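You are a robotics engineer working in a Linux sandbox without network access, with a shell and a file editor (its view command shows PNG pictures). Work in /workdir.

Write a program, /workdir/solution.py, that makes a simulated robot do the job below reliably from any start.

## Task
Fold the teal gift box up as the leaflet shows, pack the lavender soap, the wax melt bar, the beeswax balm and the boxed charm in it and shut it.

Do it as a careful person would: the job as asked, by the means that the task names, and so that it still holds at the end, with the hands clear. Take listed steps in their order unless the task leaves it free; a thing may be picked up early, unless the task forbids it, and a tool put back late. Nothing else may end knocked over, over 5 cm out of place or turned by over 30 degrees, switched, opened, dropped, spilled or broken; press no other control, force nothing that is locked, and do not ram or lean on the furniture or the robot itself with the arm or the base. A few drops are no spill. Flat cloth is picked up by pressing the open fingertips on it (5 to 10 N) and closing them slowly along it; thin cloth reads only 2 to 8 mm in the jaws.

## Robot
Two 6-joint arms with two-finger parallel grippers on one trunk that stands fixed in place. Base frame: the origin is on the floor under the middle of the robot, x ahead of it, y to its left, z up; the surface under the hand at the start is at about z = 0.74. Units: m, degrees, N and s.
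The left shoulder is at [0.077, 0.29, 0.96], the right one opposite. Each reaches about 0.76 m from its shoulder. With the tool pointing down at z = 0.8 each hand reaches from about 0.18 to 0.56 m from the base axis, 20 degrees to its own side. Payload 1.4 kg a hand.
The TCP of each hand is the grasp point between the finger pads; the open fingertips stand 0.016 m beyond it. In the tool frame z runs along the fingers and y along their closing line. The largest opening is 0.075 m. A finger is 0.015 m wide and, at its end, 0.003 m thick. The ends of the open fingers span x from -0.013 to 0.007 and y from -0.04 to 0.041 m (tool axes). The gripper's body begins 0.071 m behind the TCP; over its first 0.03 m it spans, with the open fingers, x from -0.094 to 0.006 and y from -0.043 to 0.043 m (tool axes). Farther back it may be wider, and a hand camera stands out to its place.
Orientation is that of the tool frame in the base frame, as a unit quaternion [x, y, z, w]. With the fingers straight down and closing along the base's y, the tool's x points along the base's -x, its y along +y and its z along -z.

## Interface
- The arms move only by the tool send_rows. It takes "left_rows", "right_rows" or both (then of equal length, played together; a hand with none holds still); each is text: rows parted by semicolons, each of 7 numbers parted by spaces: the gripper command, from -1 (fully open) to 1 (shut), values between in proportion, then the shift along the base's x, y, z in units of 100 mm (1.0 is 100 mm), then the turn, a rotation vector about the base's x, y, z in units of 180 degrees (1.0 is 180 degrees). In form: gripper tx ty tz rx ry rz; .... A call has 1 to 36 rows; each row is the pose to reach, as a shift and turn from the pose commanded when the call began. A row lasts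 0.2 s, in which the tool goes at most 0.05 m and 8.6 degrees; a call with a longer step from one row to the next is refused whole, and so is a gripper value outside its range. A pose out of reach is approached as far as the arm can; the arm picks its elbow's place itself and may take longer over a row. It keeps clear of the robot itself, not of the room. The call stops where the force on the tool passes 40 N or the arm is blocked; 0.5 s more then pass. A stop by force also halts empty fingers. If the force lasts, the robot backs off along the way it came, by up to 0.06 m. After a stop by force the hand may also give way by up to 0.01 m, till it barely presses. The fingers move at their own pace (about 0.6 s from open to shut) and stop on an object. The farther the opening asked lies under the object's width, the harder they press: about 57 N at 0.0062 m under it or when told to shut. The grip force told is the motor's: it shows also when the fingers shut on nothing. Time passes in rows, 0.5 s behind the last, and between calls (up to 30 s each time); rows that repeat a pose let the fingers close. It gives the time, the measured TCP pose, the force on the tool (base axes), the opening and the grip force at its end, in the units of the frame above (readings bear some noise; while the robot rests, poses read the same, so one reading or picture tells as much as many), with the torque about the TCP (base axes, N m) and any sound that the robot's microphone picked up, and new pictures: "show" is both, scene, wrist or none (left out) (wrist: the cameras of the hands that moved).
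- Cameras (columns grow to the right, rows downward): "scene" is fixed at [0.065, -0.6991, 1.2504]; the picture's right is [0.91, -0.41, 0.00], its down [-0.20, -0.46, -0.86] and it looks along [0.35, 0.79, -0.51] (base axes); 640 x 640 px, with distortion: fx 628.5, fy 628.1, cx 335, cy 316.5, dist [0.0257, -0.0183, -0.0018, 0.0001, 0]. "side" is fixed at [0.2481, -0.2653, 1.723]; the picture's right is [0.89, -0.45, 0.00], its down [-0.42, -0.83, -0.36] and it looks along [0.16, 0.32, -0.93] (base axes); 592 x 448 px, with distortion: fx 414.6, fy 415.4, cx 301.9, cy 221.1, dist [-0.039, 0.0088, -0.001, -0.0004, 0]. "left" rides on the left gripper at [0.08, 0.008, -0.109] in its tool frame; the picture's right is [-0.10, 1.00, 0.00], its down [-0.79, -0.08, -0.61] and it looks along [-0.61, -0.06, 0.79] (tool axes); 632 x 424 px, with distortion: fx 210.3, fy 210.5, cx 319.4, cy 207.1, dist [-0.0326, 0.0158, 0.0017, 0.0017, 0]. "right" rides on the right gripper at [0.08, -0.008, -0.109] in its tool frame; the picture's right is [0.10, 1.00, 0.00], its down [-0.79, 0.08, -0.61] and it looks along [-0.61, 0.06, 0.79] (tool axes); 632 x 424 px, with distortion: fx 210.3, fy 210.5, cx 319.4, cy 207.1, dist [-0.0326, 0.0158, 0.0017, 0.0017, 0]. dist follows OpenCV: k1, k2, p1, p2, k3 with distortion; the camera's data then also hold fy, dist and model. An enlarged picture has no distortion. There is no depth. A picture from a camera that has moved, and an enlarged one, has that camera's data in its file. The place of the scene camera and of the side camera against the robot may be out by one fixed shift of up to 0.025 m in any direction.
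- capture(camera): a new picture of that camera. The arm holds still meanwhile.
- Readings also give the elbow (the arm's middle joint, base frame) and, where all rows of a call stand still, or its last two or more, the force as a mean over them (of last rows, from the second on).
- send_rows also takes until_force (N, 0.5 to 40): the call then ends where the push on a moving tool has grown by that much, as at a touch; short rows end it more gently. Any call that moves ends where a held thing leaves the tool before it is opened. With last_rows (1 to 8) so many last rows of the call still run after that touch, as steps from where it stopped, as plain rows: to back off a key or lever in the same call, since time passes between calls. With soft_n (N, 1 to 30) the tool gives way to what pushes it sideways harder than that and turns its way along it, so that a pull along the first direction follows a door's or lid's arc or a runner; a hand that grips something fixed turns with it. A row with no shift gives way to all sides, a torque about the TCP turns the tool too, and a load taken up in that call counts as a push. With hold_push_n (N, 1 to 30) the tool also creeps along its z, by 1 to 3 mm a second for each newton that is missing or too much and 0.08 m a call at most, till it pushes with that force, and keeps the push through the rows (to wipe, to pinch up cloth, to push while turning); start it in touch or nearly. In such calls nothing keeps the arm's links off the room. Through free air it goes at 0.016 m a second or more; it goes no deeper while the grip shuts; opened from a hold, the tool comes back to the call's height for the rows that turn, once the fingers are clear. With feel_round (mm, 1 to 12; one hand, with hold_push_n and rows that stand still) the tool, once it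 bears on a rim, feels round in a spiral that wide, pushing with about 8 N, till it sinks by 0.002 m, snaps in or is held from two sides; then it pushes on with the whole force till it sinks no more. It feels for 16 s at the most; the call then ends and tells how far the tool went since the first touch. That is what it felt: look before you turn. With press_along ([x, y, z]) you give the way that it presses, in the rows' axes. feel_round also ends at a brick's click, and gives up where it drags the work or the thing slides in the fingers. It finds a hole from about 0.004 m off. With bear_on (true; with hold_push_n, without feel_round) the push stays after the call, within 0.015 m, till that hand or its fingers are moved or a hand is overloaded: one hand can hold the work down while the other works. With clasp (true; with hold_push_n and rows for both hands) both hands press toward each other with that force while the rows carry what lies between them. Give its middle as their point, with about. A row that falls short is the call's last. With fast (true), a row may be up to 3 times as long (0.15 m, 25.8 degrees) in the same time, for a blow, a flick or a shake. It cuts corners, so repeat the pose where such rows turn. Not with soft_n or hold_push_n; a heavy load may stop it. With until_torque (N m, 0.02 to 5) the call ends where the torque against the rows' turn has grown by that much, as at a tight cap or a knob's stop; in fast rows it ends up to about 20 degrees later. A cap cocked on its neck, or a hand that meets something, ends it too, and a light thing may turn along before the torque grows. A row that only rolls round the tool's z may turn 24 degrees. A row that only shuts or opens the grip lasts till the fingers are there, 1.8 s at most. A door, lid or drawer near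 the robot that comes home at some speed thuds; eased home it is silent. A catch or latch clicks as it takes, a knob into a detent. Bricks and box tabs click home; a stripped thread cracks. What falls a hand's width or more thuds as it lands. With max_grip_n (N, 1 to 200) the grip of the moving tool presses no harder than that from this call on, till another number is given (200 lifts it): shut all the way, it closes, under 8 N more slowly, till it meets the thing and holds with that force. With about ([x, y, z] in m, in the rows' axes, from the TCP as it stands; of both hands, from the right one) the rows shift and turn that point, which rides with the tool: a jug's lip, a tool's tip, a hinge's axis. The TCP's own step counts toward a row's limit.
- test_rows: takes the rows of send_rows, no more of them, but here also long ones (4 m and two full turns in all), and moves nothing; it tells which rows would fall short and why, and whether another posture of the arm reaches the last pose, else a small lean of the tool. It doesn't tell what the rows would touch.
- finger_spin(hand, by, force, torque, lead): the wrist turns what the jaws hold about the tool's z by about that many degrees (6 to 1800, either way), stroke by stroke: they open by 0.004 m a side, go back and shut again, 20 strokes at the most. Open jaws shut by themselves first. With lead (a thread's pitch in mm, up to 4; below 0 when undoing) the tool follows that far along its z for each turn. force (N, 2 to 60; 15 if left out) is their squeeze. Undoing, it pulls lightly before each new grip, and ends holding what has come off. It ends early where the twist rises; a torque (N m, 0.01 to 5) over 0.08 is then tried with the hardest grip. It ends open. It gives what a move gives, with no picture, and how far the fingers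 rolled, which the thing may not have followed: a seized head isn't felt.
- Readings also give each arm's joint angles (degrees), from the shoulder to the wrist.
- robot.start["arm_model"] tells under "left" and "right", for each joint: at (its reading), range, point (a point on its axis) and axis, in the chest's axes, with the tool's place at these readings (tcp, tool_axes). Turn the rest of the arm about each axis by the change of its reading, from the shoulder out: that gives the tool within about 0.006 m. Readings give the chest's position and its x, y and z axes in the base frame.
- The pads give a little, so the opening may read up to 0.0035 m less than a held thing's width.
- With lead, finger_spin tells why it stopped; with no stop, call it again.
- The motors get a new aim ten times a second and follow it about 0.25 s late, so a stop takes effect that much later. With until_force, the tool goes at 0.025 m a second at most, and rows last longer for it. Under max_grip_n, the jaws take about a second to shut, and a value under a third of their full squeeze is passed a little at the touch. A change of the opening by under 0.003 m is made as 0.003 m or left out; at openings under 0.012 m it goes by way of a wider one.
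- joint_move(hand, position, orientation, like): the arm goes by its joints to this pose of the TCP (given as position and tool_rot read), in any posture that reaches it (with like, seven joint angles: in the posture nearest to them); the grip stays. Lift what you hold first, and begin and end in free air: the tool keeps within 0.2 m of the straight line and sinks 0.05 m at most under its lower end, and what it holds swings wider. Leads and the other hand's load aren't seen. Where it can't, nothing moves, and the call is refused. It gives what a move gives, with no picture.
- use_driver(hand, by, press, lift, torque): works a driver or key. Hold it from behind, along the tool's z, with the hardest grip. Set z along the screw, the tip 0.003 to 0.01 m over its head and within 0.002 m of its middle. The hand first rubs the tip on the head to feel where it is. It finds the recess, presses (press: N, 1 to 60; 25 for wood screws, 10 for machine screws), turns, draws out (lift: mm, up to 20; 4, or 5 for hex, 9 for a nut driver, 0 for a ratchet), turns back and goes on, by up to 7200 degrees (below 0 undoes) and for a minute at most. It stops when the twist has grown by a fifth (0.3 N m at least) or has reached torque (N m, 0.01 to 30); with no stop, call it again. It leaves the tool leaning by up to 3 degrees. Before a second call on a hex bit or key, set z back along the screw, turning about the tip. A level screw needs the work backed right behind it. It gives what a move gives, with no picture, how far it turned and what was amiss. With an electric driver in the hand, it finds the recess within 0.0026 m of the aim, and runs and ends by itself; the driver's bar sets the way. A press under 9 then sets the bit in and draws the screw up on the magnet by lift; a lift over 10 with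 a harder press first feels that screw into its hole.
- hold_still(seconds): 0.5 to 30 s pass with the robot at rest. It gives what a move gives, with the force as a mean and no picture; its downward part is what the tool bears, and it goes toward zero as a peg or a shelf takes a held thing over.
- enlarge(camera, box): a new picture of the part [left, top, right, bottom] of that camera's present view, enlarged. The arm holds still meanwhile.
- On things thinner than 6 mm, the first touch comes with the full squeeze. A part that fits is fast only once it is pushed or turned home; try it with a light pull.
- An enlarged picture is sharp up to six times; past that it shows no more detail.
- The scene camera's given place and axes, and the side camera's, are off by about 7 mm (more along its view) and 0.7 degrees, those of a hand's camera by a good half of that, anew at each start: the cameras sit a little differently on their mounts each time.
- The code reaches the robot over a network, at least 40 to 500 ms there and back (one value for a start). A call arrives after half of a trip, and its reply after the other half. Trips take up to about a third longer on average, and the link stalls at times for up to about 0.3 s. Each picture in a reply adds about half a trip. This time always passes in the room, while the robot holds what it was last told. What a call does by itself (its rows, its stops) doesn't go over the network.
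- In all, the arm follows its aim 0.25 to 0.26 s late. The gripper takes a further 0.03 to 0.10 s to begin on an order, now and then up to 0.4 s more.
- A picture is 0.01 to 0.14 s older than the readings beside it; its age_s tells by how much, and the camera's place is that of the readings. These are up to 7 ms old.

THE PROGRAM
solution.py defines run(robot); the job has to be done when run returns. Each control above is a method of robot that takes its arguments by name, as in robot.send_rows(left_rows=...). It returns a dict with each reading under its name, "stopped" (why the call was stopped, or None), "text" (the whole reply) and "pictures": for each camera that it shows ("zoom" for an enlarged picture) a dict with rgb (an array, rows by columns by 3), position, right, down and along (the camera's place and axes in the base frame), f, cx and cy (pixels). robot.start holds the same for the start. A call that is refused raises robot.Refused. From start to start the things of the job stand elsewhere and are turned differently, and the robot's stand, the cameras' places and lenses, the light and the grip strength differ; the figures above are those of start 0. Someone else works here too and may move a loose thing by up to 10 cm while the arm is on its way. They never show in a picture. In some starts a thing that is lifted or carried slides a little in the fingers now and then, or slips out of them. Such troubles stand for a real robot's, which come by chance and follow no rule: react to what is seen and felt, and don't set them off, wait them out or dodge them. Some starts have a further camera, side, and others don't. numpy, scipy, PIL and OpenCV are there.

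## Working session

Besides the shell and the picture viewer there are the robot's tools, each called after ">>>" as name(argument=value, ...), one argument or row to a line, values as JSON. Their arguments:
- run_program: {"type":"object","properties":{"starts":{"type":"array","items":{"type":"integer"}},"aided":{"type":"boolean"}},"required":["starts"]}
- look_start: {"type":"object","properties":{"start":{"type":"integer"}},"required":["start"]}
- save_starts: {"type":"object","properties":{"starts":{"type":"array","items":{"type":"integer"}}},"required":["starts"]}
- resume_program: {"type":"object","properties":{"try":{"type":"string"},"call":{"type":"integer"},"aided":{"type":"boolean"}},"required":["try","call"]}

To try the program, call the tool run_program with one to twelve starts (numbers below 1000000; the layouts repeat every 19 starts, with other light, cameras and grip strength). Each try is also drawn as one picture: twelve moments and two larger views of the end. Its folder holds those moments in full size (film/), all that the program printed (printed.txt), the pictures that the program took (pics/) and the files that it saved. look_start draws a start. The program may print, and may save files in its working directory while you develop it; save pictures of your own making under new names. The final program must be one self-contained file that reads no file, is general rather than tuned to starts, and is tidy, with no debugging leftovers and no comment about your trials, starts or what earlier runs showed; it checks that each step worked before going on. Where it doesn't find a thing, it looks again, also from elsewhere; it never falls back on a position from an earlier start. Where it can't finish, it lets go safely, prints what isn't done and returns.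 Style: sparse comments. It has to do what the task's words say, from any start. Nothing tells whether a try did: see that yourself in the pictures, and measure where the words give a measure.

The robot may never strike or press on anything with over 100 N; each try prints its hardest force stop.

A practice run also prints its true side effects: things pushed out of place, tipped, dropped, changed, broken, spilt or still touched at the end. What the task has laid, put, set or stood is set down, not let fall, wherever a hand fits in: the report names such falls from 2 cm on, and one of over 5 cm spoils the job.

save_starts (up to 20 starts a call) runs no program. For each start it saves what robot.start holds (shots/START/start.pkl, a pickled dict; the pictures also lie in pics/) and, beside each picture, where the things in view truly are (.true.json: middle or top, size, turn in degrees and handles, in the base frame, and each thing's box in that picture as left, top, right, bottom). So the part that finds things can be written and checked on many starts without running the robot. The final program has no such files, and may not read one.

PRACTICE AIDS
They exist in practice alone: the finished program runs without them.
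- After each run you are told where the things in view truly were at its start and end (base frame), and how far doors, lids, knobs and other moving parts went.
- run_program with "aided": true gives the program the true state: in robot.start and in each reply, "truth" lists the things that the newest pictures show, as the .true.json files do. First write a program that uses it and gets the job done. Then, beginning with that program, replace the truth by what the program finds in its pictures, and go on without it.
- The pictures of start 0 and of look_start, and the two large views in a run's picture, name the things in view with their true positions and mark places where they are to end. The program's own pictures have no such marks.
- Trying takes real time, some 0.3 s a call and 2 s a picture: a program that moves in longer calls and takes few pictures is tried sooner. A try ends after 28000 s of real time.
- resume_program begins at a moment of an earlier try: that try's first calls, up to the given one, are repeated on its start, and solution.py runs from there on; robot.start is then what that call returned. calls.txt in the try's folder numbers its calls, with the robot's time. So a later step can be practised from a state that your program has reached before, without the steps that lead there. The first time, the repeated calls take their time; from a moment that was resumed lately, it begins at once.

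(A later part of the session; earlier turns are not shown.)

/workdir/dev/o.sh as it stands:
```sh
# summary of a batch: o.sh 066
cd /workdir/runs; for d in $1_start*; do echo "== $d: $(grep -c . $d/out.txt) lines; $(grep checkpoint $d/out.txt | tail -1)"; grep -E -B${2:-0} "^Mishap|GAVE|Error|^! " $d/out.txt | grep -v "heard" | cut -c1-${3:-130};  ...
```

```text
start 59: the program ran to its end; ended at 1535 s after 663 calls; force stops 0; side effects: none; picture: runs/082_start59/film.png
truly, at the start (base frame, m): teal gift box middle [0.392, -0.037, 0.741], turned 110.0 degrees; lavender soap middle [0.286, 0.209, 0.749], turned 164.0 degrees; teal gift box inside top [0.39, -0.038, 0.743], turned 110.0 degrees; wax melt bar middle [0.603, 0.116, 0.748], turned -96.0 degrees; beeswax balm middle [0.43, -0.444, 0.749], turned -173.0 degrees; boxed charm middle [0.622, -0.157, 0.748], turned 121.0 degrees; teal gift box left back ear middle [0.338, -0.178, 0.741], turned to 0.0 degrees (shut 90.0, open 0.0); teal gift box left lid wing middle [0.243, -0.202, 0.741], turned to 0.0 degrees (shut 90.0, open 0.0); teal gift box left side middle [0.431, -0.144, 0.741], turned to 0.0 degrees (shut 90.0, open 0.0); teal gift box right back ear middle [0.261, 0.036, 0.741], turned to 0.0 degrees (shut 90.0, open 0.0); teal gift box back wall middle [0.299, -0.071, 0.741], turned to -0.0 degrees (shut 90.0, open 0.0); teal gift box right side middle [0.353, 0.07, 0.741], turned to 0.0 degrees (shut 90.0, open 0.0); teal gift box lid middle [0.21, -0.103, 0.741], turned to -0.0 degrees (shut 90.0, open 0.0); teal gift box right lid wing middle [0.172, -0.006, 0.741], turned to 0.0 degrees (shut 90.0, open 0.0); teal gift box lid flap middle [0.126, -0.133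, 0.741], turned to -0.0 degrees (shut 90.0, open 0.0); teal gift box right front ear middle [0.449, 0.105, 0.741], turned to -0.0 degrees (shut 90.0, open 0.0)
truly, at the end (base frame, m): teal gift box middle [0.384, 0.03, 0.741], turned 179.0 degrees; teal gift box inside top [0.384, 0.028, 0.743], turned 179.0 degrees; boxed charm middle [0.339, 0.057, 0.751], turned 179.0 degrees; teal gift box wall top middle [0.384, 0.103, 0.787], turned to 80.3 degrees (shut 90.0, open 0.0); teal gift box right front ear middle [0.321, 0.104, 0.764], turned to 89.6 degrees (shut 90.0, open 0.0); teal gift box front wall middle [0.384, 0.107, 0.764], turned to 89.4 degrees (shut 90.0, open 0.0); teal gift box inner wall middle [0.384, 0.1, 0.766], turned to 98.7 degrees (shut 90.0, open 0.0); teal gift box lid flap middle [0.384, 0.095, 0.768], turned to 86.8 degrees (shut 90.0, open 0.0); teal gift box left front ear middle [0.447, 0.103, 0.764], turned to 89.6 degrees (shut 90.0, open 0.0); teal gift box right back ear middle [0.317, -0.043, 0.764], turned to 89.4 degrees (shut 90.0, open 0.0); teal gift box back wall middle [0.383, -0.048, 0.764], turned to 87.2 degrees (shut 90.0, open 0.0); teal gift box lid middle [0.383, 0.023, 0.786], turned to 92.7 degrees (shut 90.0, open 0.0); teal gift box right side middle [0.292, 0.031, 0.764], turned to 90.2 degrees (shut 90.0, open 0.0); teal gift box right lid wing middle [0.3, 0.026, 0.77], turned to 100.5 degrees (shut 90.0, open 0.0); teal gift box left back ear middle [0.449, -0.044, 0.764], turned to 89.4 degrees (shut 90.0, open 0.0); teal gift box left side middle [0.475, 0.029, 0.764], turned to 90.2 degrees (shut 90.0, open 0.0)
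truly, parts that move: teal gift box left back ear turns from 90 (shut) to 0 (open) degrees: 0 at the start, -76.2 to 160 on the way, 89.4 at the end; teal gift box left lid wing turns from 90 (shut) to 0 (open) degrees: 0 at the start, 0 to 172 on the way, 101.2 at the end; teal gift box left side turns from 90 (shut) to 0 (open) degrees: 0 at the start, 0 to 160 on the way, 90.2 at the end; teal gift box right back ear turns from 90 (shut) to 0 (open) degrees: 0 at the start, -76.6 to 152.4 on the way, 89.4 at the end; teal gift box back wall turns from 90 (shut) to 0 (open) degrees: -0 at the start, -1 to 90.6 on the way, 87.2 at the end; teal gift box right side turns from 90 (shut) to 0 (open) degrees: 0 at the start, 0 to 160.1 on the way, 90.2 at the end; teal gift box lid turns from 90 (shut) to 0 (open) degrees: -0 at the start, -0.5 to 92.7 on the way, 92.7 at the end; teal gift box right lid wing turns from 90 (shut) to 0 (open) degrees: 0 at the start, 0 to 172 on the way, 100.5 at the end

start 60: the program ran to its end; ended at 962 s after 597 calls; force stops 0; side effects: none; picture: runs/082_start60/film.png
truly, at the start (base frame, m): teal gift box middle [0.512, 0.178, 0.741], turned 81.0 degrees; lavender soap middle [0.413, 0.386, 0.749], turned 7.0 degrees; teal gift box inside top [0.51, 0.178, 0.743], turned 81.0 degrees; wax melt bar middle [0.531, 0.382, 0.748], turned -126.0 degrees; beeswax balm middle [0.708, 0.029, 0.749], turned 81.0 degrees; boxed charm middle [0.396, -0.087, 0.748], turned -54.0 degrees; teal gift box right lid wing middle [0.334, 0.31, 0.741], turned to 0.0 degrees (shut 90.0, open 0.0); teal gift box lid middle [0.321, 0.207, 0.741], turned to -0.0 degrees (shut 90.0, open 0.0); teal gift box right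 back ear middle [0.432, 0.306, 0.741], turned to 0.0 degrees (shut 90.0, open 0.0); teal gift box lid flap middle [0.233, 0.22, 0.741], turned to -0.0 degrees (shut 90.0, open 0.0); teal gift box back wall middle [0.414, 0.193, 0.741], turned to -0.0 degrees (shut 90.0, open 0.0); teal gift box left lid wing middle [0.303, 0.105, 0.741], turned to 0.0 degrees (shut 90.0, open 0.0); teal gift box right side middle [0.529, 0.291, 0.741], turned to 0.0 degrees (shut 90.0, open 0.0); teal gift box left back ear middle [0.398, 0.08, 0.741], turned to 0.0 degrees (shut 90.0, open 0.0); teal gift box left side middle [0.495, 0.065, 0.741], turned to 0.0 degrees (shut 90.0, open 0.0); teal gift box right front ear middle [0.63, 0.276, 0.741], turned to -0.0 degrees (shut 90.0, open 0.0)
truly, at the end (base frame, m): teal gift box middle [0.512, 0.178, 0.741], turned 81.0 degrees; lavender soap middle [0.328, 0.456, 0.749], turned 0.0 degrees; teal gift box inside top [0.51, 0.178, 0.743], turned 81.0 degrees; wax melt bar middle [0.595, 0.359, 0.748], turned -125.0 degrees; beeswax balm middle [0.771, 0.15, 0.749], turned 60.0 degrees; boxed charm middle [0.329, -0.419, 0.748], turned 0.0 degrees; teal gift box right lid wing middle [0.334, 0.31, 0.741], turned to 0.0 degrees (shut 90.0, open 0.0); teal gift box lid middle [0.321, 0.207, 0.741], turned to -0.0 degrees (shut 90.0, open 0.0); teal gift box right back ear middle [0.432, 0.306, 0.741], turned to 0.0 degrees (shut 90.0, open 0.0); teal gift box lid flap middle [0.233, 0.22, 0.741], turned to -0.0 degrees (shut 90.0, open 0.0); teal gift box back wall middle [0.414, 0.193, 0.741], turned to -0.0 degrees (shut 90.0, open 0.0); teal gift box left lid wing middle [0.303, 0.105, 0.741], turned to 0.0 degrees (shut 90.0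, open 0.0); teal gift box right side middle [0.529, 0.291, 0.741], turned to 0.0 degrees (shut 90.0, open 0.0); teal gift box left back ear middle [0.398, 0.08, 0.741], turned to 0.0 degrees (shut 90.0, open 0.0); teal gift box left side middle [0.495, 0.065, 0.741], turned to 0.0 degrees (shut 90.0, open 0.0); teal gift box right front ear middle [0.63, 0.276, 0.741], turned to -0.0 degrees (shut 90.0, open 0.0)
truly, parts that move: teal gift box right lid wing turns from 90 (shut) to 0 (open) degrees: 0 at the start, 0 to 0 on the way, 0 at the end; teal gift box lid turns from 90 (shut) to 0 (open) degrees: -0 at the start, -0 to -0 on the way, -0 at the end; teal gift box right back ear turns from 90 (shut) to 0 (open) degrees: 0 at the start, 0 to 0 on the way, 0 at the end; teal gift box lid flap turns from 90 (shut) to 0 (open) degrees: -0 at the start, -0 to -0 on the way, -0 at the end; teal gift box back wall turns from 90 (shut) to 0 (open) degrees: -0 at the start, -0 to -0 on the way, -0 at the end; teal gift box left lid wing turns from 90 (shut) to 0 (open) degrees: 0 at the start, 0 to 0 on the way, 0 at the end; teal gift box right side turns from 90 (shut) to 0 (open) degrees: 0 at the start, 0 to 0 on the way, 0 at the end; teal gift box left back ear turns from 90 (shut) to 0 (open) degrees: 0 at the start, 0 to 0 on the way, 0 at the end

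start 61: the program ran to its end; ended at 1552 s after 647 calls; force stops 0; side effects: none; picture: runs/082_start61/film.png
truly, at the start (base frame, m): teal gift box middle [0.482, 0.142, 0.741], turned -80.0 degrees; lavender soap middle [0.374, 0.319, 0.749], turned -54.0 degrees; teal gift box inside top [0.483, 0.142, 0.743], turned -80.0 degrees; wax melt bar middle [0.449, 0.444, 0.748], turned 8.0 degrees; beeswax balm middle [0.573, -0.12, 0.749], turned -119.0 degrees; boxed charm middle [0.439, -0.072, 0.748], turned 48.0 degrees; teal gift box left front ear middle [0.362, 0.236, 0.741], turned to -0.0 degrees (shut 90.0, open 0.0); teal gift box left side middle [0.462, 0.254, 0.741], turned to 0.0 degrees (shut 90.0, open 0.0); teal gift box front wall middle [0.384, 0.124, 0.741], turned to -0.0 degrees (shut 90.0, open 0.0); teal gift box wall top middle [0.358, 0.12, 0.741], turned to -0.0 degrees (shut 90.0, open 0.0); teal gift box inner wall middle [0.333, 0.116, 0.741], turned to 0.0 degrees (shut 90.0, open 0.0); teal gift box left back ear middle [0.559, 0.271, 0.741], turned to 0.0 degrees (shut 90.0, open 0.0); teal gift box back wall middle [0.579, 0.159, 0.741], turned to -0.0 degrees (shut 90.0, open 0.0); teal gift box right front ear middle [0.401, 0.012, 0.741], turned to -0.0 degrees (shut 90.0, open 0.0); teal gift box right side middle [0.501, 0.029, 0.741], turned to 0.0 degrees (shut 90.0, open 0.0); teal gift box left lid wing middle [0.657, 0.278, 0.741], turned to 0.0 degrees (shut 90.0, open 0.0)
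truly, at the end (base frame, m): teal gift box middle [0.381, 0.036, 0.741], turned -179.0 degrees; beeswax balm middle [0.422, 0.008, 0.752], turned -118.0 degrees; boxed charm middle [0.337, 0.063, 0.751], turned 2.0 degrees; teal gift box wall top middle [0.379, 0.109, 0.787], turned to 83.6 degrees (shut 90.0, open 0.0); teal gift box front wall middle [0.379, 0.113, 0.764], turned to 89.4 degrees (shut 90.0, open 0.0); teal gift box right front ear middle [0.316, 0.108, 0.764], turned to 89.6 degrees (shut 90.0, open 0.0); teal gift box inner wall middle [0.379, 0.106, 0.765], turned to 95.4 degrees (shut 90.0, open 0.0); teal gift box lid flap middle [0.379, 0.101, 0.769], turned to 86.8 degrees (shut 90.0, open 0.0); teal gift box lid middle [0.381, 0.029, 0.787], turned to 92.7 degrees (shut 90.0, open 0.0); teal gift box right back ear middle [0.317, -0.039, 0.764], turned to 89.4 degrees (shut 90.0, open 0.0); teal gift box back wall middle [0.383, -0.042, 0.764], turned to 87.2 degrees (shut 90.0, open 0.0); teal gift box right lid wing middle [0.297, 0.03, 0.77], turned to 101.2 degrees (shut 90.0, open 0.0); teal gift box right side middle [0.289, 0.034, 0.764], turned to 90.1 degrees (shut 90.0, open 0.0); teal gift box left side middle [0.472, 0.038, 0.764], turned to 90.1 degrees (shut 90.0, open 0.0)
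truly, parts that move: teal gift box left front ear turns from 90 (shut) to 0 (open) degrees: -0 at the start, -74.1 to 140 on the way, 89.6 at the end; teal gift box left side turns from 90 (shut) to 0 (open) degrees: 0 at the start, 0 to 159.3 on the way, 90.1 at the end; teal gift box front wall turns from 90 (shut) to 0 (open) degrees: -0 at the start, -0.1 to 90.6 on the way, 89.4 at the end; teal gift box wall top turns from 90 (shut) to 0 (open) degrees: -0 at the start, -0 to 97.4 on the way, 83.6 at the end; teal gift box inner wall turns from 90 (shut) to 0 (open) degrees: 0 at the start, 0 to 109.9 on the way, 95.4 at the end; teal gift box left back ear turns from 90 (shut) to 0 (open) degrees: 0 at the start, -74 to 152.6 on the way, 89.4 at the end; teal gift box back wall turns from 90 (shut) to 0 (open) degrees: -0 at the start, -1.2 to 90.6 on the way, 87.2 at the end; teal gift box right front ear turns from 90 (shut) to 0 (open) degrees: -0 at the start, -72.5 to 139.7 on the way, 89.6 at the end

start 62: the program ran to its end; ended at 1517 s after 730 calls; force stops 2, the hardest at 40 N; side effects: none; picture: runs/082_start62/film.png
truly, at the start (base frame, m): teal gift box middle [0.455, 0.135, 0.741], turned 160.0 degrees; lavender soap middle [0.278, 0.155, 0.749], turned 156.0 degrees; teal gift box inside top [0.454, 0.134, 0.743], turned 160.0 degrees; wax melt bar middle [0.326, 0.434, 0.748], turned -28.0 degrees; beeswax balm middle [0.262, -0.348, 0.749], turned -55.0 degrees; boxed charm middle [0.308, -0.193, 0.748], turned 180.0 degrees; teal gift box right lid wing middle [0.29, -0.014, 0.741], turned to 0.0 degrees (shut 90.0, open 0.0); teal gift box right side middle [0.347, 0.174, 0.741], turned to 0.0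 degrees (shut 90.0, open 0.0); teal gift box right front ear middle [0.382, 0.27, 0.741], turned to -0.0 degrees (shut 90.0, open 0.0); teal gift box lid middle [0.389, -0.046, 0.741], turned to 0.0 degrees (shut 90.0, open 0.0); teal gift box lid flap middle [0.358, -0.131, 0.741], turned to 0.0 degrees (shut 90.0, open 0.0); teal gift box right back ear middle [0.314, 0.081, 0.741], turned to 0.0 degrees (shut 90.0, open 0.0); teal gift box back wall middle [0.421, 0.042, 0.741], turned to -0.0 degrees (shut 90.0, open 0.0); teal gift box front wall middle [0.489, 0.229, 0.741], turned to -0.0 degrees (shut 90.0, open 0.0); teal gift box wall top middle [0.497, 0.253, 0.741], turned to -0.0 degrees (shut 90.0, open 0.0); teal gift box inner wall middle [0.506, 0.277, 0.741], turned to 0.0 degrees (shut 90.0, open 0.0)
truly, at the end (base frame, m): teal gift box middle [0.388, 0.016, 0.741], turned 178.0 degrees; teal gift box inside top [0.387, 0.014, 0.743], turned 178.0 degrees; teal gift box wall top middle [0.39, 0.089, 0.787], turned to 80.6 degrees (shut 90.0, open 0.0); teal gift box right front ear middle [0.327, 0.091, 0.764], turned to 89.6 degrees (shut 90.0, open 0.0); teal gift box front wall middle [0.39, 0.092, 0.764], turned to 89.4 degrees (shut 90.0, open 0.0); teal gift box inner wall middle [0.39, 0.085, 0.765], turned to 98.4 degrees (shut 90.0, open 0.0); teal gift box lid flap middle [0.39, 0.081, 0.768], turned to 86.8 degrees (shut 90.0, open 0.0); teal gift box back wall middle [0.385, -0.062, 0.764], turned to 87.2 degrees (shut 90.0, open 0.0); teal gift box right back ear middle [0.319, -0.056, 0.764], turned to 89.4 degrees (shut 90.0, open 0.0); teal gift box right side middle [0.296, 0.018, 0.764], turned to 90.2 degrees (shut 90.0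, open 0.0); teal gift box right lid wing middle [0.304, 0.014, 0.77], turned to 100.9 degrees (shut 90.0, open 0.0); teal gift box left back ear middle [0.451, -0.06, 0.764], turned to 89.4 degrees (shut 90.0, open 0.0); teal gift box lid middle [0.387, 0.009, 0.786], turned to 92.8 degrees (shut 90.0, open 0.0); teal gift box left lid wing middle [0.471, 0.009, 0.77], turned to 100.0 degrees (shut 90.0, open 0.0); teal gift box left side middle [0.479, 0.013, 0.764], turned to 90.3 degrees (shut 90.0, open 0.0)
truly, parts that move: teal gift box right lid wing turns from 90 (shut) to 0 (open) degrees: 0 at the start, 0 to 172 on the way, 100.9 at the end; teal gift box right side turns from 90 (shut) to 0 (open) degrees: 0 at the start, 0 to 159.6 on the way, 90.2 at the end; teal gift box right front ear turns from 90 (shut) to 0 (open) degrees: -0 at the start, -75 to 140.5 on the way, 89.6 at the end; teal gift box lid turns from 90 (shut) to 0 (open) degrees: 0 at the start, -0.5 to 92.8 on the way, 92.8 at the end; teal gift box lid flap turns from 90 (shut) to 0 (open) degrees: 0 at the start, 0 to 108.1 on the way, 86.8 at the end; teal gift box right back ear turns from 90 (shut) to 0 (open) degrees: 0 at the start, -74.9 to 162 on the way, 89.4 at the end; teal gift box back wall turns from 90 (shut) to 0 (open) degrees: -0 at the start, -1.1 to 90.6 on the way, 87.2 at the end; teal gift box front wall turns from 90 (shut) to 0 (open) degrees: -0 at the start, -0.1 to 90.6 on the way, 89.4 at the end

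start 63: the program ran to its end; ended at 2023 s after 948 calls; force stops 0; side effects: none; picture: runs/082_start63/film.png
truly, at the start (base frame, m): teal gift box middle [0.386, -0.015, 0.741], turned -100.0 degrees; lavender soap middle [0.34, 0.211, 0.749], turned -44.0 degrees; teal gift box inside top [0.388, -0.015, 0.743], turned -100.0 degrees; wax melt bar middle [0.445, 0.23, 0.748], turned -3.0 degrees; beeswax balm middle [0.358, -0.214, 0.749], turned -13.0 degrees; boxed charm middle [0.567, -0.224, 0.748], turned -34.0 degrees; teal gift box right side middle [0.367, -0.127, 0.741], turned to 0.0 degrees (shut 90.0, open 0.0); teal gift box right front ear middle [0.267, -0.11, 0.741], turned to -0.0 degrees (shut 90.0, open 0.0); teal gift box right back ear middle [0.464, -0.144, 0.741], turned to 0.0 degrees (shut 90.0, open 0.0); teal gift box left front ear middle [0.305, 0.115, 0.741], turned to -0.0 degrees (shut 90.0, open 0.0); teal gift box front wall middle [0.288, 0.002, 0.741], turned to -0.0 degrees (shut 90.0, open 0.0); teal gift box back wall middle [0.484, -0.032, 0.741], turned to -0.0 degrees (shut 90.0, open 0.0); teal gift box wall top middle [0.263, 0.006, 0.741], turned to -0.0 degrees (shut 90.0, open 0.0); teal gift box left side middle [0.406, 0.098, 0.741], turned to 0.0 degrees (shut 90.0, open 0.0); teal gift box right lid wing middle [0.562, -0.151, 0.741], turned to 0.0 degrees (shut 90.0, open 0.0); teal gift box inner wall middle [0.238, 0.011, 0.741], turned to -0.0 degrees (shut 90.0, open 0.0)
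truly, at the end (base frame, m): teal gift box middle [0.382, 0.022, 0.741], turned -178.0 degrees; teal gift box inside top [0.382, 0.02, 0.743], turned -178.0 degrees; beeswax balm middle [0.422, -0.005, 0.752], turned -11.0 degrees; boxed charm middle [0.336, 0.048, 0.751], turned 1.0 degrees; teal gift box wall top middle [0.38, 0.096, 0.787], turned to 79.4 degrees (shut 90.0, open 0.0); teal gift box right front ear middle [0.317, 0.093, 0.764], turned to 89.6 degrees (shut 90.0, open 0.0); teal gift box front wall middle [0.38, 0.099, 0.764], turned to 89.5 degrees (shut 90.0, open 0.0); teal gift box inner wall middle [0.38, 0.092, 0.766], turned to 99.5 degrees (shut 90.0, open 0.0); teal gift box lid flap middle [0.38, 0.087, 0.768], turned to 86.8 degrees (shut 90.0, open 0.0); teal gift box right back ear middle [0.318, -0.053, 0.764], turned to 89.5 degrees (shut 90.0, open 0.0); teal gift box back wall middle [0.384, -0.056, 0.764], turned to 87.3 degrees (shut 90.0, open 0.0); teal gift box lid middle [0.382, 0.015, 0.786], turned to 92.7 degrees (shut 90.0, open 0.0); teal gift box right lid wing middle [0.299, 0.015, 0.77], turned to 101.3 degrees (shut 90.0, open 0.0); teal gift box right side middle [0.29, 0.019, 0.764], turned to 89.1 degrees (shut 90.0, open 0.0); teal gift box left back ear middle [0.451, -0.049, 0.764], turned to 89.5 degrees (shut 90.0, open 0.0); teal gift box left side middle [0.474, 0.025, 0.764], turned to 89.1 degrees (shut 90.0, open 0.0)
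truly, parts that move: teal gift box right side turns from 90 (shut) to 0 (open) degrees: 0 at the start, 0 to 160 on the way, 89.1 at the end; teal gift box right front ear turns from 90 (shut) to 0 (open) degrees: -0 at the start, -76.3 to 140.4 on the way, 89.6 at the end; teal gift box right back ear turns from 90 (shut) to 0 (open) degrees: 0 at the start, -76.2 to 150.5 on the way, 89.5 at the end; teal gift box left front ear turns from 90 (shut) to 0 (open) degrees: -0 at the start, -75.9 to 143.5 on the way, 89.6 at the end; teal gift box front wall turns from 90 (shut) to 0 (open) degrees: -0 at the start, -0 to 90.6 on the way, 89.5 at the end; teal gift box back wall turns from 90 (shut) to 0 (open) degrees: -0 at the start, -0.8 to 90.6 on the way, 87.3 at the end; teal gift box wall top turns from 90 (shut) to 0 (open) degrees: -0 at the start, -0 to 96.9 on the way, 79.4 at the end; teal gift box left side turns from 90 (shut) to 0 (open) degrees: 0 at the start, 0 to 159.9 on the way, 89.1 at the end

start 64: the program ran to its end; ended at 1443 s after 607 calls; force stops 0; side effects: none; picture: runs/082_start64/film.png
truly, at the start (base frame, m): teal gift box middle [0.457, 0.132, 0.741], turned -113.0 degrees; lavender soap middle [0.707, 0.303, 0.749], turned 79.0 degrees; teal gift box inside top [0.459, 0.132, 0.743], turned -113.0 degrees; wax melt bar middle [0.43, 0.363, 0.748], turned 57.0 degrees; beeswax balm middle [0.419, -0.232, 0.749], turned 100.0 degrees; boxed charm middle [0.402, -0.069, 0.748], turned -81.0 degrees; teal gift box left front ear middle [0.408, 0.277, 0.741], turned to -0.0 degrees (shut 90.0, open 0.0); teal gift box right front ear middle [0.319, 0.067, 0.741], turned to -0.0 degrees (shut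 90.0, open 0.0); teal gift box inner wall middle [0.318, 0.191, 0.741], turned to 0.0 degrees (shut 90.0, open 0.0); teal gift box wall top middle [0.342, 0.181, 0.741], turned to -0.0 degrees (shut 90.0, open 0.0); teal gift box front wall middle [0.366, 0.171, 0.741], turned to -0.0 degrees (shut 90.0, open 0.0); teal gift box left side middle [0.502, 0.238, 0.741], turned to 0.0 degrees (shut 90.0, open 0.0); teal gift box right side middle [0.413, 0.027, 0.741], turned to 0.0 degrees (shut 90.0, open 0.0); teal gift box right back ear middle [0.504, -0.011, 0.741], turned to 0.0 degrees (shut 90.0, open 0.0); teal gift box left back ear middle [0.592, 0.199, 0.741], turned to 0.0 degrees (shut 90.0, open 0.0); teal gift box back wall middle [0.549, 0.094, 0.741], turned to -0.0 degrees (shut 90.0, open 0.0)
truly, at the end (base frame, m): teal gift box middle [0.382, 0.022, 0.741], turned 180.0 degrees; teal gift box inside top [0.382, 0.021, 0.743], turned 180.0 degrees; beeswax balm middle [0.422, -0.005, 0.752], turned 100.0 degrees; boxed charm middle [0.337, 0.054, 0.751], turned 0.0 degrees; teal gift box wall top middle [0.382, 0.096, 0.787], turned to 80.6 degrees (shut 90.0, open 0.0); teal gift box right front ear middle [0.319, 0.096, 0.764], turned to 89.6 degrees (shut 90.0, open 0.0); teal gift box front wall middle [0.382, 0.099, 0.764], turned to 89.4 degrees (shut 90.0, open 0.0); teal gift box inner wall middle [0.382, 0.092, 0.765], turned to 98.4 degrees (shut 90.0, open 0.0); teal gift box lid flap middle [0.382, 0.088, 0.768], turned to 86.6 degrees (shut 90.0, open 0.0); teal gift box right back ear middle [0.315, -0.051, 0.764], turned to 89.4 degrees (shut 90.0, open 0.0); teal gift box back wall middle [0.381, -0.055, 0.764], turned to 87.3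 degrees (shut 90.0, open 0.0); teal gift box lid middle [0.382, 0.015, 0.786], turned to 92.9 degrees (shut 90.0, open 0.0); teal gift box right side middle [0.29, 0.023, 0.764], turned to 90.0 degrees (shut 90.0, open 0.0); teal gift box right lid wing middle [0.298, 0.018, 0.769], turned to 100.4 degrees (shut 90.0, open 0.0); teal gift box left side middle [0.473, 0.022, 0.764], turned to 90.0 degrees (shut 90.0, open 0.0)
truly, parts that move: teal gift box left front ear turns from 90 (shut) to 0 (open) degrees: -0 at the start, -74.2 to 140.5 on the way, 89.6 at the end; teal gift box right front ear turns from 90 (shut) to 0 (open) degrees: -0 at the start, -75 to 137.8 on the way, 89.6 at the end; teal gift box inner wall turns from 90 (shut) to 0 (open) degrees: 0 at the start, 0 to 107.3 on the way, 98.4 at the end; teal gift box wall top turns from 90 (shut) to 0 (open) degrees: -0 at the start, -0 to 97.5 on the way, 80.6 at the end; teal gift box front wall turns from 90 (shut) to 0 (open) degrees: -0 at the start, -0.1 to 90.6 on the way, 89.4 at the end; teal gift box left side turns from 90 (shut) to 0 (open) degrees: 0 at the start, 0 to 159.3 on the way, 90 at the end; teal gift box right side turns from 90 (shut) to 0 (open) degrees: 0 at the start, 0 to 159.6 on the way, 90 at the end; teal gift box right back ear turns from 90 (shut) to 0 (open) degrees: 0 at the start, -75 to 150.8 on the way, 89.4 at the end

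start 65: the program ran to its end; ended at 1144 s after 595 calls; force stops 0; side effects: none; picture: runs/082_start65/film.png
truly, at the start (base frame, m): teal gift box middle [0.431, 0.062, 0.741], turned -120.0 degrees; lavender soap middle [0.514, 0.23, 0.749], turned 2.0 degrees; teal gift box inside top [0.433, 0.061, 0.743], turned -120.0 degrees; wax melt bar middle [0.505, 0.354, 0.748], turned 85.0 degrees; beeswax balm middle [0.339, -0.151, 0.749], turned -134.0 degrees; boxed charm middle [0.564, -0.248, 0.748], turned -47.0 degrees; teal gift box right side middle [0.375, -0.037, 0.741], turned to 0.0 degrees (shut 90.0, open 0.0); teal gift box right front ear middle [0.287, 0.013, 0.741], turned to -0.0 degrees (shut 90.0, open 0.0); teal gift box right back ear middle [0.461, -0.086, 0.741], turned to 0.0 degrees (shut 90.0, open 0.0); teal gift box inner wall middle [0.3, 0.136, 0.741], turned to 0.0 degrees (shut 90.0, open 0.0); teal gift box wall top middle [0.322, 0.124, 0.741], turned to -0.0 degrees (shut 90.0, open 0.0); teal gift box front wall middle [0.345, 0.111, 0.741], turned to -0.0 degrees (shut 90.0, open 0.0); teal gift box left front ear middle [0.399, 0.211, 0.741], turned to -0.0 degrees (shut 90.0, open 0.0); teal gift box right lid wing middle [0.551, -0.125, 0.741], turned to 0.0 degrees (shut 90.0, open 0.0); teal gift box back wall middle [0.518, 0.013, 0.741], turned to -0.0 degrees (shut 90.0, open 0.0); teal gift box left side middle [0.488, 0.161, 0.741], turned to 0.0 degrees (shut 90.0, open 0.0)
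truly, at the end (base frame, m): teal gift box middle [0.388, 0.015, 0.741], turned 178.0 degrees; teal gift box inside top [0.388, 0.013, 0.743], turned 178.0 degrees; beeswax balm middle [0.426, -0.012, 0.752], turned -135.0 degrees; boxed charm middle [0.346, 0.044, 0.751], turned -3.0 degrees; teal gift box wall top middle [0.391, 0.088, 0.787], turned to 80.1 degrees (shut 90.0, open 0.0); teal gift box right front ear middle [0.328, 0.09, 0.764], turned to 89.6 degrees (shut 90.0, open 0.0); teal gift box front wall middle [0.391, 0.091, 0.764], turned to 89.4 degrees (shut 90.0, open 0.0); teal gift box inner wall middle [0.391, 0.084, 0.766], turned to 98.9 degrees (shut 90.0, open 0.0); teal gift box lid flap middle [0.39, 0.08, 0.768], turned to 86.8 degrees (shut 90.0, open 0.0); teal gift box back wall middle [0.385, -0.063, 0.764], turned to 87.2 degrees (shut 90.0, open 0.0); teal gift box right back ear middle [0.32, -0.057, 0.764], turned to 89.4 degrees (shut 90.0, open 0.0); teal gift box right side middle [0.297, 0.018, 0.764], turned to 90.2 degrees (shut 90.0, open 0.0); teal gift box right lid wing middle [0.304, 0.013, 0.77], turned to 99.7 degrees (shut 90.0, open 0.0); teal gift box lid middle [0.388, 0.007, 0.786], turned to 92.8 degrees (shut 90.0, open 0.0); teal gift box left side middle [0.48, 0.011, 0.764], turned to 90.2 degrees (shut 90.0, open 0.0)
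truly, parts that move: teal gift box right side turns from 90 (shut) to 0 (open) degrees: 0 at the start, 0 to 159.3 on the way, 90.2 at the end; teal gift box right front ear turns from 90 (shut) to 0 (open) degrees: -0 at the start, -74 to 140.6 on the way, 89.6 at the end; teal gift box right back ear turns from 90 (shut) to 0 (open) degrees: 0 at the start, -73.9 to 165 on the way, 89.4 at the end; teal gift box inner wall turns from 90 (shut) to 0 (open) degrees: 0 at the start, 0 to 109.3 on the way, 98.9 at the end; teal gift box wall top turns from 90 (shut) to 0 (open) degrees: -0 at the start, -0 to 97.4 on the way, 80.1 at the end; teal gift box front wall turns from 90 (shut) to 0 (open) degrees: -0 at the start, -0 to 90.8 on the way, 89.4 at the end; teal gift box left front ear turns from 90 (shut) to 0 (open) degrees: -0 at the start, -75.3 to 142.7 on the way, 89.6 at the end; teal gift box right lid wing turns from 90 (shut) to 0 (open) degrees: 0 at the start, 0 to 172 on the way, 99.7 at the end
```

```bash
cd /workdir; sh dev/o.sh 082 0 120 | grep -v " end " | head -70; grep -v " look " runs/082_start60/out.txt | cut -c1-130 | grep -v "sight.*0\.[345]" | head -70
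```

```text
== 082_start30: 204 lines; checkpoint shut_lid call 611 t 1304.4
== 082_start57: 236 lines; checkpoint shut_lid call 665 t 1321.5
! 102 stopped in row 4 (left hand): the force on the tool passed its limit at 40 N (the readings 
Mishap: stopped in row 4 (left hand): the force on the tool passed its limit at 40 N (the readings are from after the st
--
! 435 stopped in row 3 (left hand): the held thing left the tool; the commanded pose is now the  
Mishap: stopped in row 3 (left hand): the held thing left the tool; the commanded pose is now the measured one
--
== 082_start58: 188 lines; checkpoint shut_lid call 567 t 1276.6
== 082_start59: 229 lines; checkpoint shut_lid call 661 t 1502.9
Mishap: the left lid wing has not stayed folded
--
== 082_start60: 268 lines; checkpoint survey call 34 t 52.6
Mishap: the beeswax balm is not seen
--
Mishap: the beeswax balm is not seen
--
Mishap: the beeswax balm is not seen
--
Mishap: the beeswax balm is not seen
--
Mishap: the beeswax balm is not seen
--
Mishap: the beeswax balm is not seen
--
Mishap: the beeswax balm is not seen
--
Mishap: the beeswax balm is not seen
--
GAVE UP clear_table
== 082_start61: 225 lines; checkpoint shut_lid call 645 t 1521.3
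--
Mishap: the lid does not go down
== 082_start62: 263 lines; checkpoint shut_lid call 728 t 1486.6
! 116 stopped in row 4 (right hand): the force on the tool passed its limit at 40 N (the reading 
Mishap: stopped in row 4 (right hand): the force on the tool passed its limit at 40 N (the readings are from after the s
--
! 519 stopped in row 2 (right hand): the force on the tool passed its limit at 40 N (the reading 
Mishap: stopped in row 2 (right hand): the force on the tool passed its limit at 40 N (the readings are from after the s
== 082_start63: 372 lines; checkpoint shut_lid call 946 t 1993.7
Mishap: the box is not seen where it should be
--
! 427 stopped in row 3 (left hand): the held thing left the tool; the commanded pose is now the  
Mishap: stopped in row 3 (left hand): the held thing left the tool; the commanded pose is now the measured one
--
! 466 stopped in row 5 (left hand): the held thing left the tool; the commanded pose is now the  
Mishap: stopped in row 5 (left hand): the held thing left the tool; the commanded pose is now the measured one
--
! 468 stopped in row 1 (left hand): the held thing left the tool; the commanded pose is now the  
--
! 516 stopped in row 1 (left hand): the held thing left the tool; the commanded pose is now the  
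Mishap: stopped in row 1 (left hand): the held thing left the tool; the commanded pose is now the measured one
--
! 566 stopped in row 1 (left hand): the held thing left the tool; the commanded pose is now the  
Mishap: stopped in row 1 (left hand): the held thing left the tool; the commanded pose is now the measured one
--
! 605 stopped in row 5 (left hand): the held thing left the tool; the commanded pose is now the  
Mishap: stopped in row 5 (left hand): the held thing left the tool; the commanded pose is now the measured one
--
! 655 stopped in row 1 (left hand): the held thing left the tool; the commanded pose is now the  
Mishap: stopped in row 1 (left hand): the held thing left the tool; the commanded pose is now the measured one
--
! 705 stopped in row 5 (left hand): the held thing left the tool; the commanded pose is now the  
Mishap: stopped in row 5 (left hand): the held thing left the tool; the commanded pose is now the measured one
--
! 707 stopped in row 1 (left hand): the held thing left the tool; the commanded pose is now the  
--
== 082_start64: 201 lines; checkpoint shut_lid call 605 t 1412.2
== 082_start65: 199 lines; checkpoint shut_lid call 593 t 1113.9
25 surveyed left 4 [-3.35  1.32 -1.01] [-11.61   8.33   2.27]
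34 surveyed right 4 [-5.57 -0.64  1.64] [2.9  7.77 0.01]
checkpoint survey call 34 t 52.6
36   sight boxed charm 0.81 [-6.  8.  0.]
36   sight lavender soap 0.64 [-3.  9.  2.]
38   sight wax melt bar 0.6 [-10. -11.  -0.]
40   sight wax melt bar 0.76 [ 1. 12.  1.]
42   sight beeswax balm 0.63 [ -4.  -9. -81.]
42 shift lavender soap left Carry 0.95 [0.33 0.47 0.74]
44   sight lavender soap 0.92 [-2. 10.  0.]
49   gripped 0.0437
52   held 0.84 7
59   sight lavender soap 0.91 [-2. 14.  0.]
59 shift boxed charm right Carry 0.9 [ 0.33 -0.42  0.74]
61   sight boxed charm 0.86 [-0.  4.  0.]
66   gripped 0.0356
69   held 0.7 2
76   sight boxed charm 0.87 [-3. -1.  0.]
76 shift beeswax balm left Draw 0.53 [0.74 0.08 0.74]
79   sight beeswax balm 0.76 [  5.   2. -81.]
85   sight beeswax balm 0.78 [  5.   2. -73.]
85 shift beeswax balm left Draw 0.28 [0.75 0.14 0.74]
88   sight beeswax balm 0.72 [  4.   1. -73.]
100   sight beeswax balm 0.7 [ -4.  12. -73.]
100 shift beeswax balm left Draw 0.54 [0.76 0.21 0.74]
103   sight beeswax balm 0.69 [  1.   1. -73.]
Mishap: the beeswax balm is not seen
148 mishap [0.512, 0.178, 0.741] 81.0 0 
172 studied 6 
174   sight lavender soap 0.84 [-1.  8. -1.]
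176   sight wax melt bar 0.62 [ -6. -10.  -1.]
176   sight boxed charm 0.79 [-6.  1.  0.]
Mishap: the beeswax balm is not seen
211 mishap [0.512, 0.178, 0.741] 81.0 0 
235 studied 6 
237   sight lavender soap 0.83 [-1.  7. -1.]
239   sight wax melt bar 0.62 [ -5. -10.  -1.]
239   sight boxed charm 0.78 [-6.  0.  0.]
Mishap: the beeswax balm is not seen
274 mishap [0.512, 0.178, 0.741] 81.0 0 
298 studied 6 
300   sight lavender soap 0.84 [-1.  7. -1.]
302   sight wax melt bar 0.61 [-5. -9. -1.]
302   sight boxed charm 0.78 [-6.  0.  0.]
Mishap: the beeswax balm is not seen
337 mishap [0.512, 0.178, 0.741] 81.0 0 
361 studied 6 
363   sight lavender soap 0.83 [-1.  7. -1.]
365   sight wax melt bar 0.61 [ -5. -10.  -1.]
365   sight boxed charm 0.78 [-7.  0.  0.]
Mishap: the beeswax balm is not seen
400 mishap [0.512, 0.178, 0.741] 81.0 0 
424 studied 6 
426   sight lavender soap 0.83 [-1.  7. -1.]
428   sight wax melt bar 0.62 [-5. -9. -1.]
428   sight boxed charm 0.79 [-7.  0.  0.]
Mishap: the beeswax balm is not seen
462 mishap [0.512, 0.178, 0.741] 81.0 0 
486 studied 6 
488   sight lavender soap 0.84 [-1.  7. -1.]
490   sight wax melt bar 0.62 [ -5. -11.  -1.]
490   sight boxed charm 0.78 [-8. -0.  0.]
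Mishap: the beeswax balm is not seen
525 mishap [0.512, 0.178, 0.741] 81.0 0 
549 studied 6 
551   sight lavender soap 0.83 [-1.  7. -1.]
553   sight wax melt bar 0.61 [ -4. -10.  -1.]
553   sight boxed charm 0.78 [-8.  0.  0.]
Mishap: the beeswax balm is not seen
588 mishap [0.512, 0.178, 0.741] 81.0 0 
```

```bash
cd /workdir; grep -v " look " runs/082_start63/out.txt | cut -c1-110 | sed -n '/checkpoint raise_back/,$p' | grep -v "^Mishap\|studied\|mishap" | head -120; grep -B4 "not seen where" runs/082_start63/out.txt | cut -c1-130
```

```text
checkpoint raise_back call 823 t 1754.5
823 shift lavender soap left Carry 0.99 [ 0.35 -0.    0.74]
825   sight lavender soap 0.94 [ 3. 11.  0.]
830   gripped 0.0438
833   held 0.78 9
840   sight lavender soap 0.94 [-0.  4.  0.]
840 shift wax melt bar left Carry 1.0 [0.41 0.05 0.74]
842   sight wax melt bar 0.89 [ 5.  7. -1.]
847   gripped 0.0354
850   held 0.82 1
857   sight wax melt bar 0.89 [ 3.  3. -0.]
857 shift boxed charm right Carry 1.0 [0.34 0.05 0.74]
860   sight boxed charm 0.85 [ 4. -8. -1.]
865   gripped 0.0357
868   held 0.48 7
875   sight boxed charm 0.67 [2. 3. 2.]
875 shift beeswax balm right Carry 1.0 [ 0.42 -0.    0.74]
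877   sight beeswax balm 0.81 [ 2. -2. 14.]
882   gripped 0.0459
885   held 0.4 -1
892   sight beeswax balm 0.77 [ 1.  1. 12.]
894   sight beeswax balm 0.45 [-5. -3. 11.]
894   sight beeswax balm 0.44 [-9. -1. 12.]
894   sight boxed charm 0.49 [-2.  5.  1.]
894   sight wax melt bar 0.79 [ 1.  2. -1.]
894   sight lavender soap 0.82 [-2.  5.  2.]
checkpoint pack call 894 t 1873.4
902 shut left 1.0 ('front wall', 108, 0, 1, 8) ('back wall', 180, 0, -1, 8)
915   nudged 4.5 -2.0908509788164498
917   lowered 3 162.8
919   lowered 3.5 166.3
921   lowered 5 166.6
922 tucked [0.381, 0.019, 0.741] -179.0 0 wtp=79 iwl=99 bwl=86 ld=81 lfp=107 rber=89
checkpoint shut_lid call 946 t 1993.7
948 end [0.382, 0.022, 0.741] -178.0 0 fwl=89 wtp=79 iwl=99 bwl=87 ld=92 lfp=86 lse=89 lber=89 rse=89 rfer=89 
149 haul left left side 0.93
152  look l 129/139 [2 3 0] 
154   grip 0.0024
158  look l FAILED
Mishap: the box is not seen where it should be
```

```bash
cd /workdir; sed -n '/checkpoint fold_wings/,/checkpoint fold_front/p' runs/082_start63/out.txt | grep -v " look " | cut -c1-150 | grep -v "^Mishap" | head -70; for s in 57:102 62:116 62:519; do grep -B3 "^! ${s#*:} " runs/082_start${s%:*}/out.txt | cut -c1-130; done
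```

```text
checkpoint fold_wings call 388 t 780.5
388 haul left left side 0.8
393   grip 0.0024
403   grip 0.0024
front left 1.0 (0, 1, 8) pin 0.71 22 [30. -0.] [ 0.11  0.49 -0.87]
425 plunge 5 [-38.87  -1.06  21.65]
! 427 stopped in row 3 (left hand): the held thing left the tool; the commanded pose is now the  
428 mishap [0.384, 0.018, 0.741] -179.0 0 fwl=88 wtp=82 iwl=82 lse=90 lfer=89 lber=88 rse=90 rfer=89 rber=85
454 studied 6 fwl=47/49 wtp=70/51 iwl=22/44
front left 1.0 (0, 1, 8) pin 0.71 22 [30.  0.] [ 0.09  0.49 -0.87]
465 plunge 5 [-36.33  -2.77  20.04]
! 466 stopped in row 5 (left hand): the held thing left the tool; the commanded pose is now the  
467 mishap [0.379, 0.02, 0.741] -176.0 0 
! 468 stopped in row 1 (left hand): the held thing left the tool; the commanded pose is now the  
493 studied 6 fwl=42/42 wtp=44/44 iwl=41/40
493 haul right right side 0.89
499   grip 0.0024
front left 0.72 (0, 1, 29) pin 0.59 22 [30.  0.] [ 0.05  0.5  -0.87]
514 plunge 5 [-38.4   -6.96  19.16]
! 516 stopped in row 1 (left hand): the held thing left the tool; the commanded pose is now the  
517 mishap [0.38, 0.023, 0.741] -179.0 0 
543 studied 6 fwl=52/51 wtp=6/51 iwl=93/47
543 haul right right side 0.88
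549   grip 0.0024
front left 0.74 (0, 1, 15) pin 0.48 22 [30.  0.] [ 0.3   0.54 -0.79]
564 plunge 5 [-40.6   -7.49  19.62]
! 566 stopped in row 1 (left hand): the held thing left the tool; the commanded pose is now the  
567 mishap [0.386, 0.027, 0.741] -179.0 0 wtp=84 iwl=79
593 studied 6 fwl=53/51 wtp=3/51 iwl=95/47
front left 0.83 (0, 1, -5) pin 0.59 22 [30.  0.] [ 0.32  0.53 -0.79]
604 plunge 5 [-40.3   -2.38  20.85]
! 605 stopped in row 5 (left hand): the held thing left the tool; the commanded pose is now the  
606 mishap [0.387, 0.034, 0.741] -176.0 0 
632 studied 6 fwl=54/52 wtp=3/51 iwl=95/47
632 haul right right side 0.9
638   grip 0.0024
front left 0.88 (0, 1, -5) pin 0.6 22 [30.  0.] [ 0.3   0.39 -0.87]
653 plunge 5 [-39.13  -2.51  19.52]
! 655 stopped in row 1 (left hand): the held thing left the tool; the commanded pose is now the  
656 mishap [0.387, 0.024, 0.741] -180.0 0 iwl=81
682 studied 6 fwl=54/52 wtp=-1/51 iwl=98/47
682 haul left right side 0.92
688   grip 0.0024
front left 0.85 (0, 1, -5) pin 0.6 22 [30.  0.] [ 0.3   0.38 -0.87]
704 plunge 5 [-40.2   -3.22  20.41]
! 705 stopped in row 5 (left hand): the held thing left the tool; the commanded pose is now the  
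706 mishap [0.382, 0.023, 0.741] -180.0 0 wtp=76 iwl=85
! 707 stopped in row 1 (left hand): the held thing left the tool; the commanded pose is now the  
732 studied 6 fwl=48/43 wtp=5/44 iwl=79/42
732 haul left right side 0.88
738   grip 0.0024
front left 0.75 (0, 1, 35) pin 0.74 21 [30. 40.] [ 0.12  0.28 -0.95]
754 plunge 5 [-41.9   -7.68  17.01]
757 squeezed 0.0087
! 758  ['heard: click, click']
758   leaned 0.0135 [array([-7.5, 11.9, 12.2]), array([ 0.7, -4. , 18.8])]
checkpoint fold_front call 763 t 1627.8
checkpoint clear_table call 95 t 147.9
95 slide left 0.84 [0.06 0.   0.  ] [ 0.06 -0.    0.    0.    0.    0.  ]
98  look l 145/152 [2 1 0] 
! 102 stopped in row 4 (left hand): the force on the tool passed its limit at 40 N (the readings 
108   missed by [-5.22 -4.16  0.    0.    0.   21.58]
108 slide right 1.0 [0.06 0.   0.  ] [ 0.06 -0.04  0.    0.    0.    0.  ]
112  look r 192/210 [-1  4  0] 
! 116 stopped in row 4 (right hand): the force on the tool passed its limit at 40 N (the reading 
515   leaned 0.0124 [array([-1.6,  5.8, 10.5]), array([-0.3, -2.1, 16.8])]
517 squeezed 0.0084
518   leaned 0.0108 [array([-7.7, 11.2, 10.8]), array([-0.2, -4.3, 18.7])]
! 519 stopped in row 2 (right hand): the force on the tool passed its limit at 40 N (the reading 
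```

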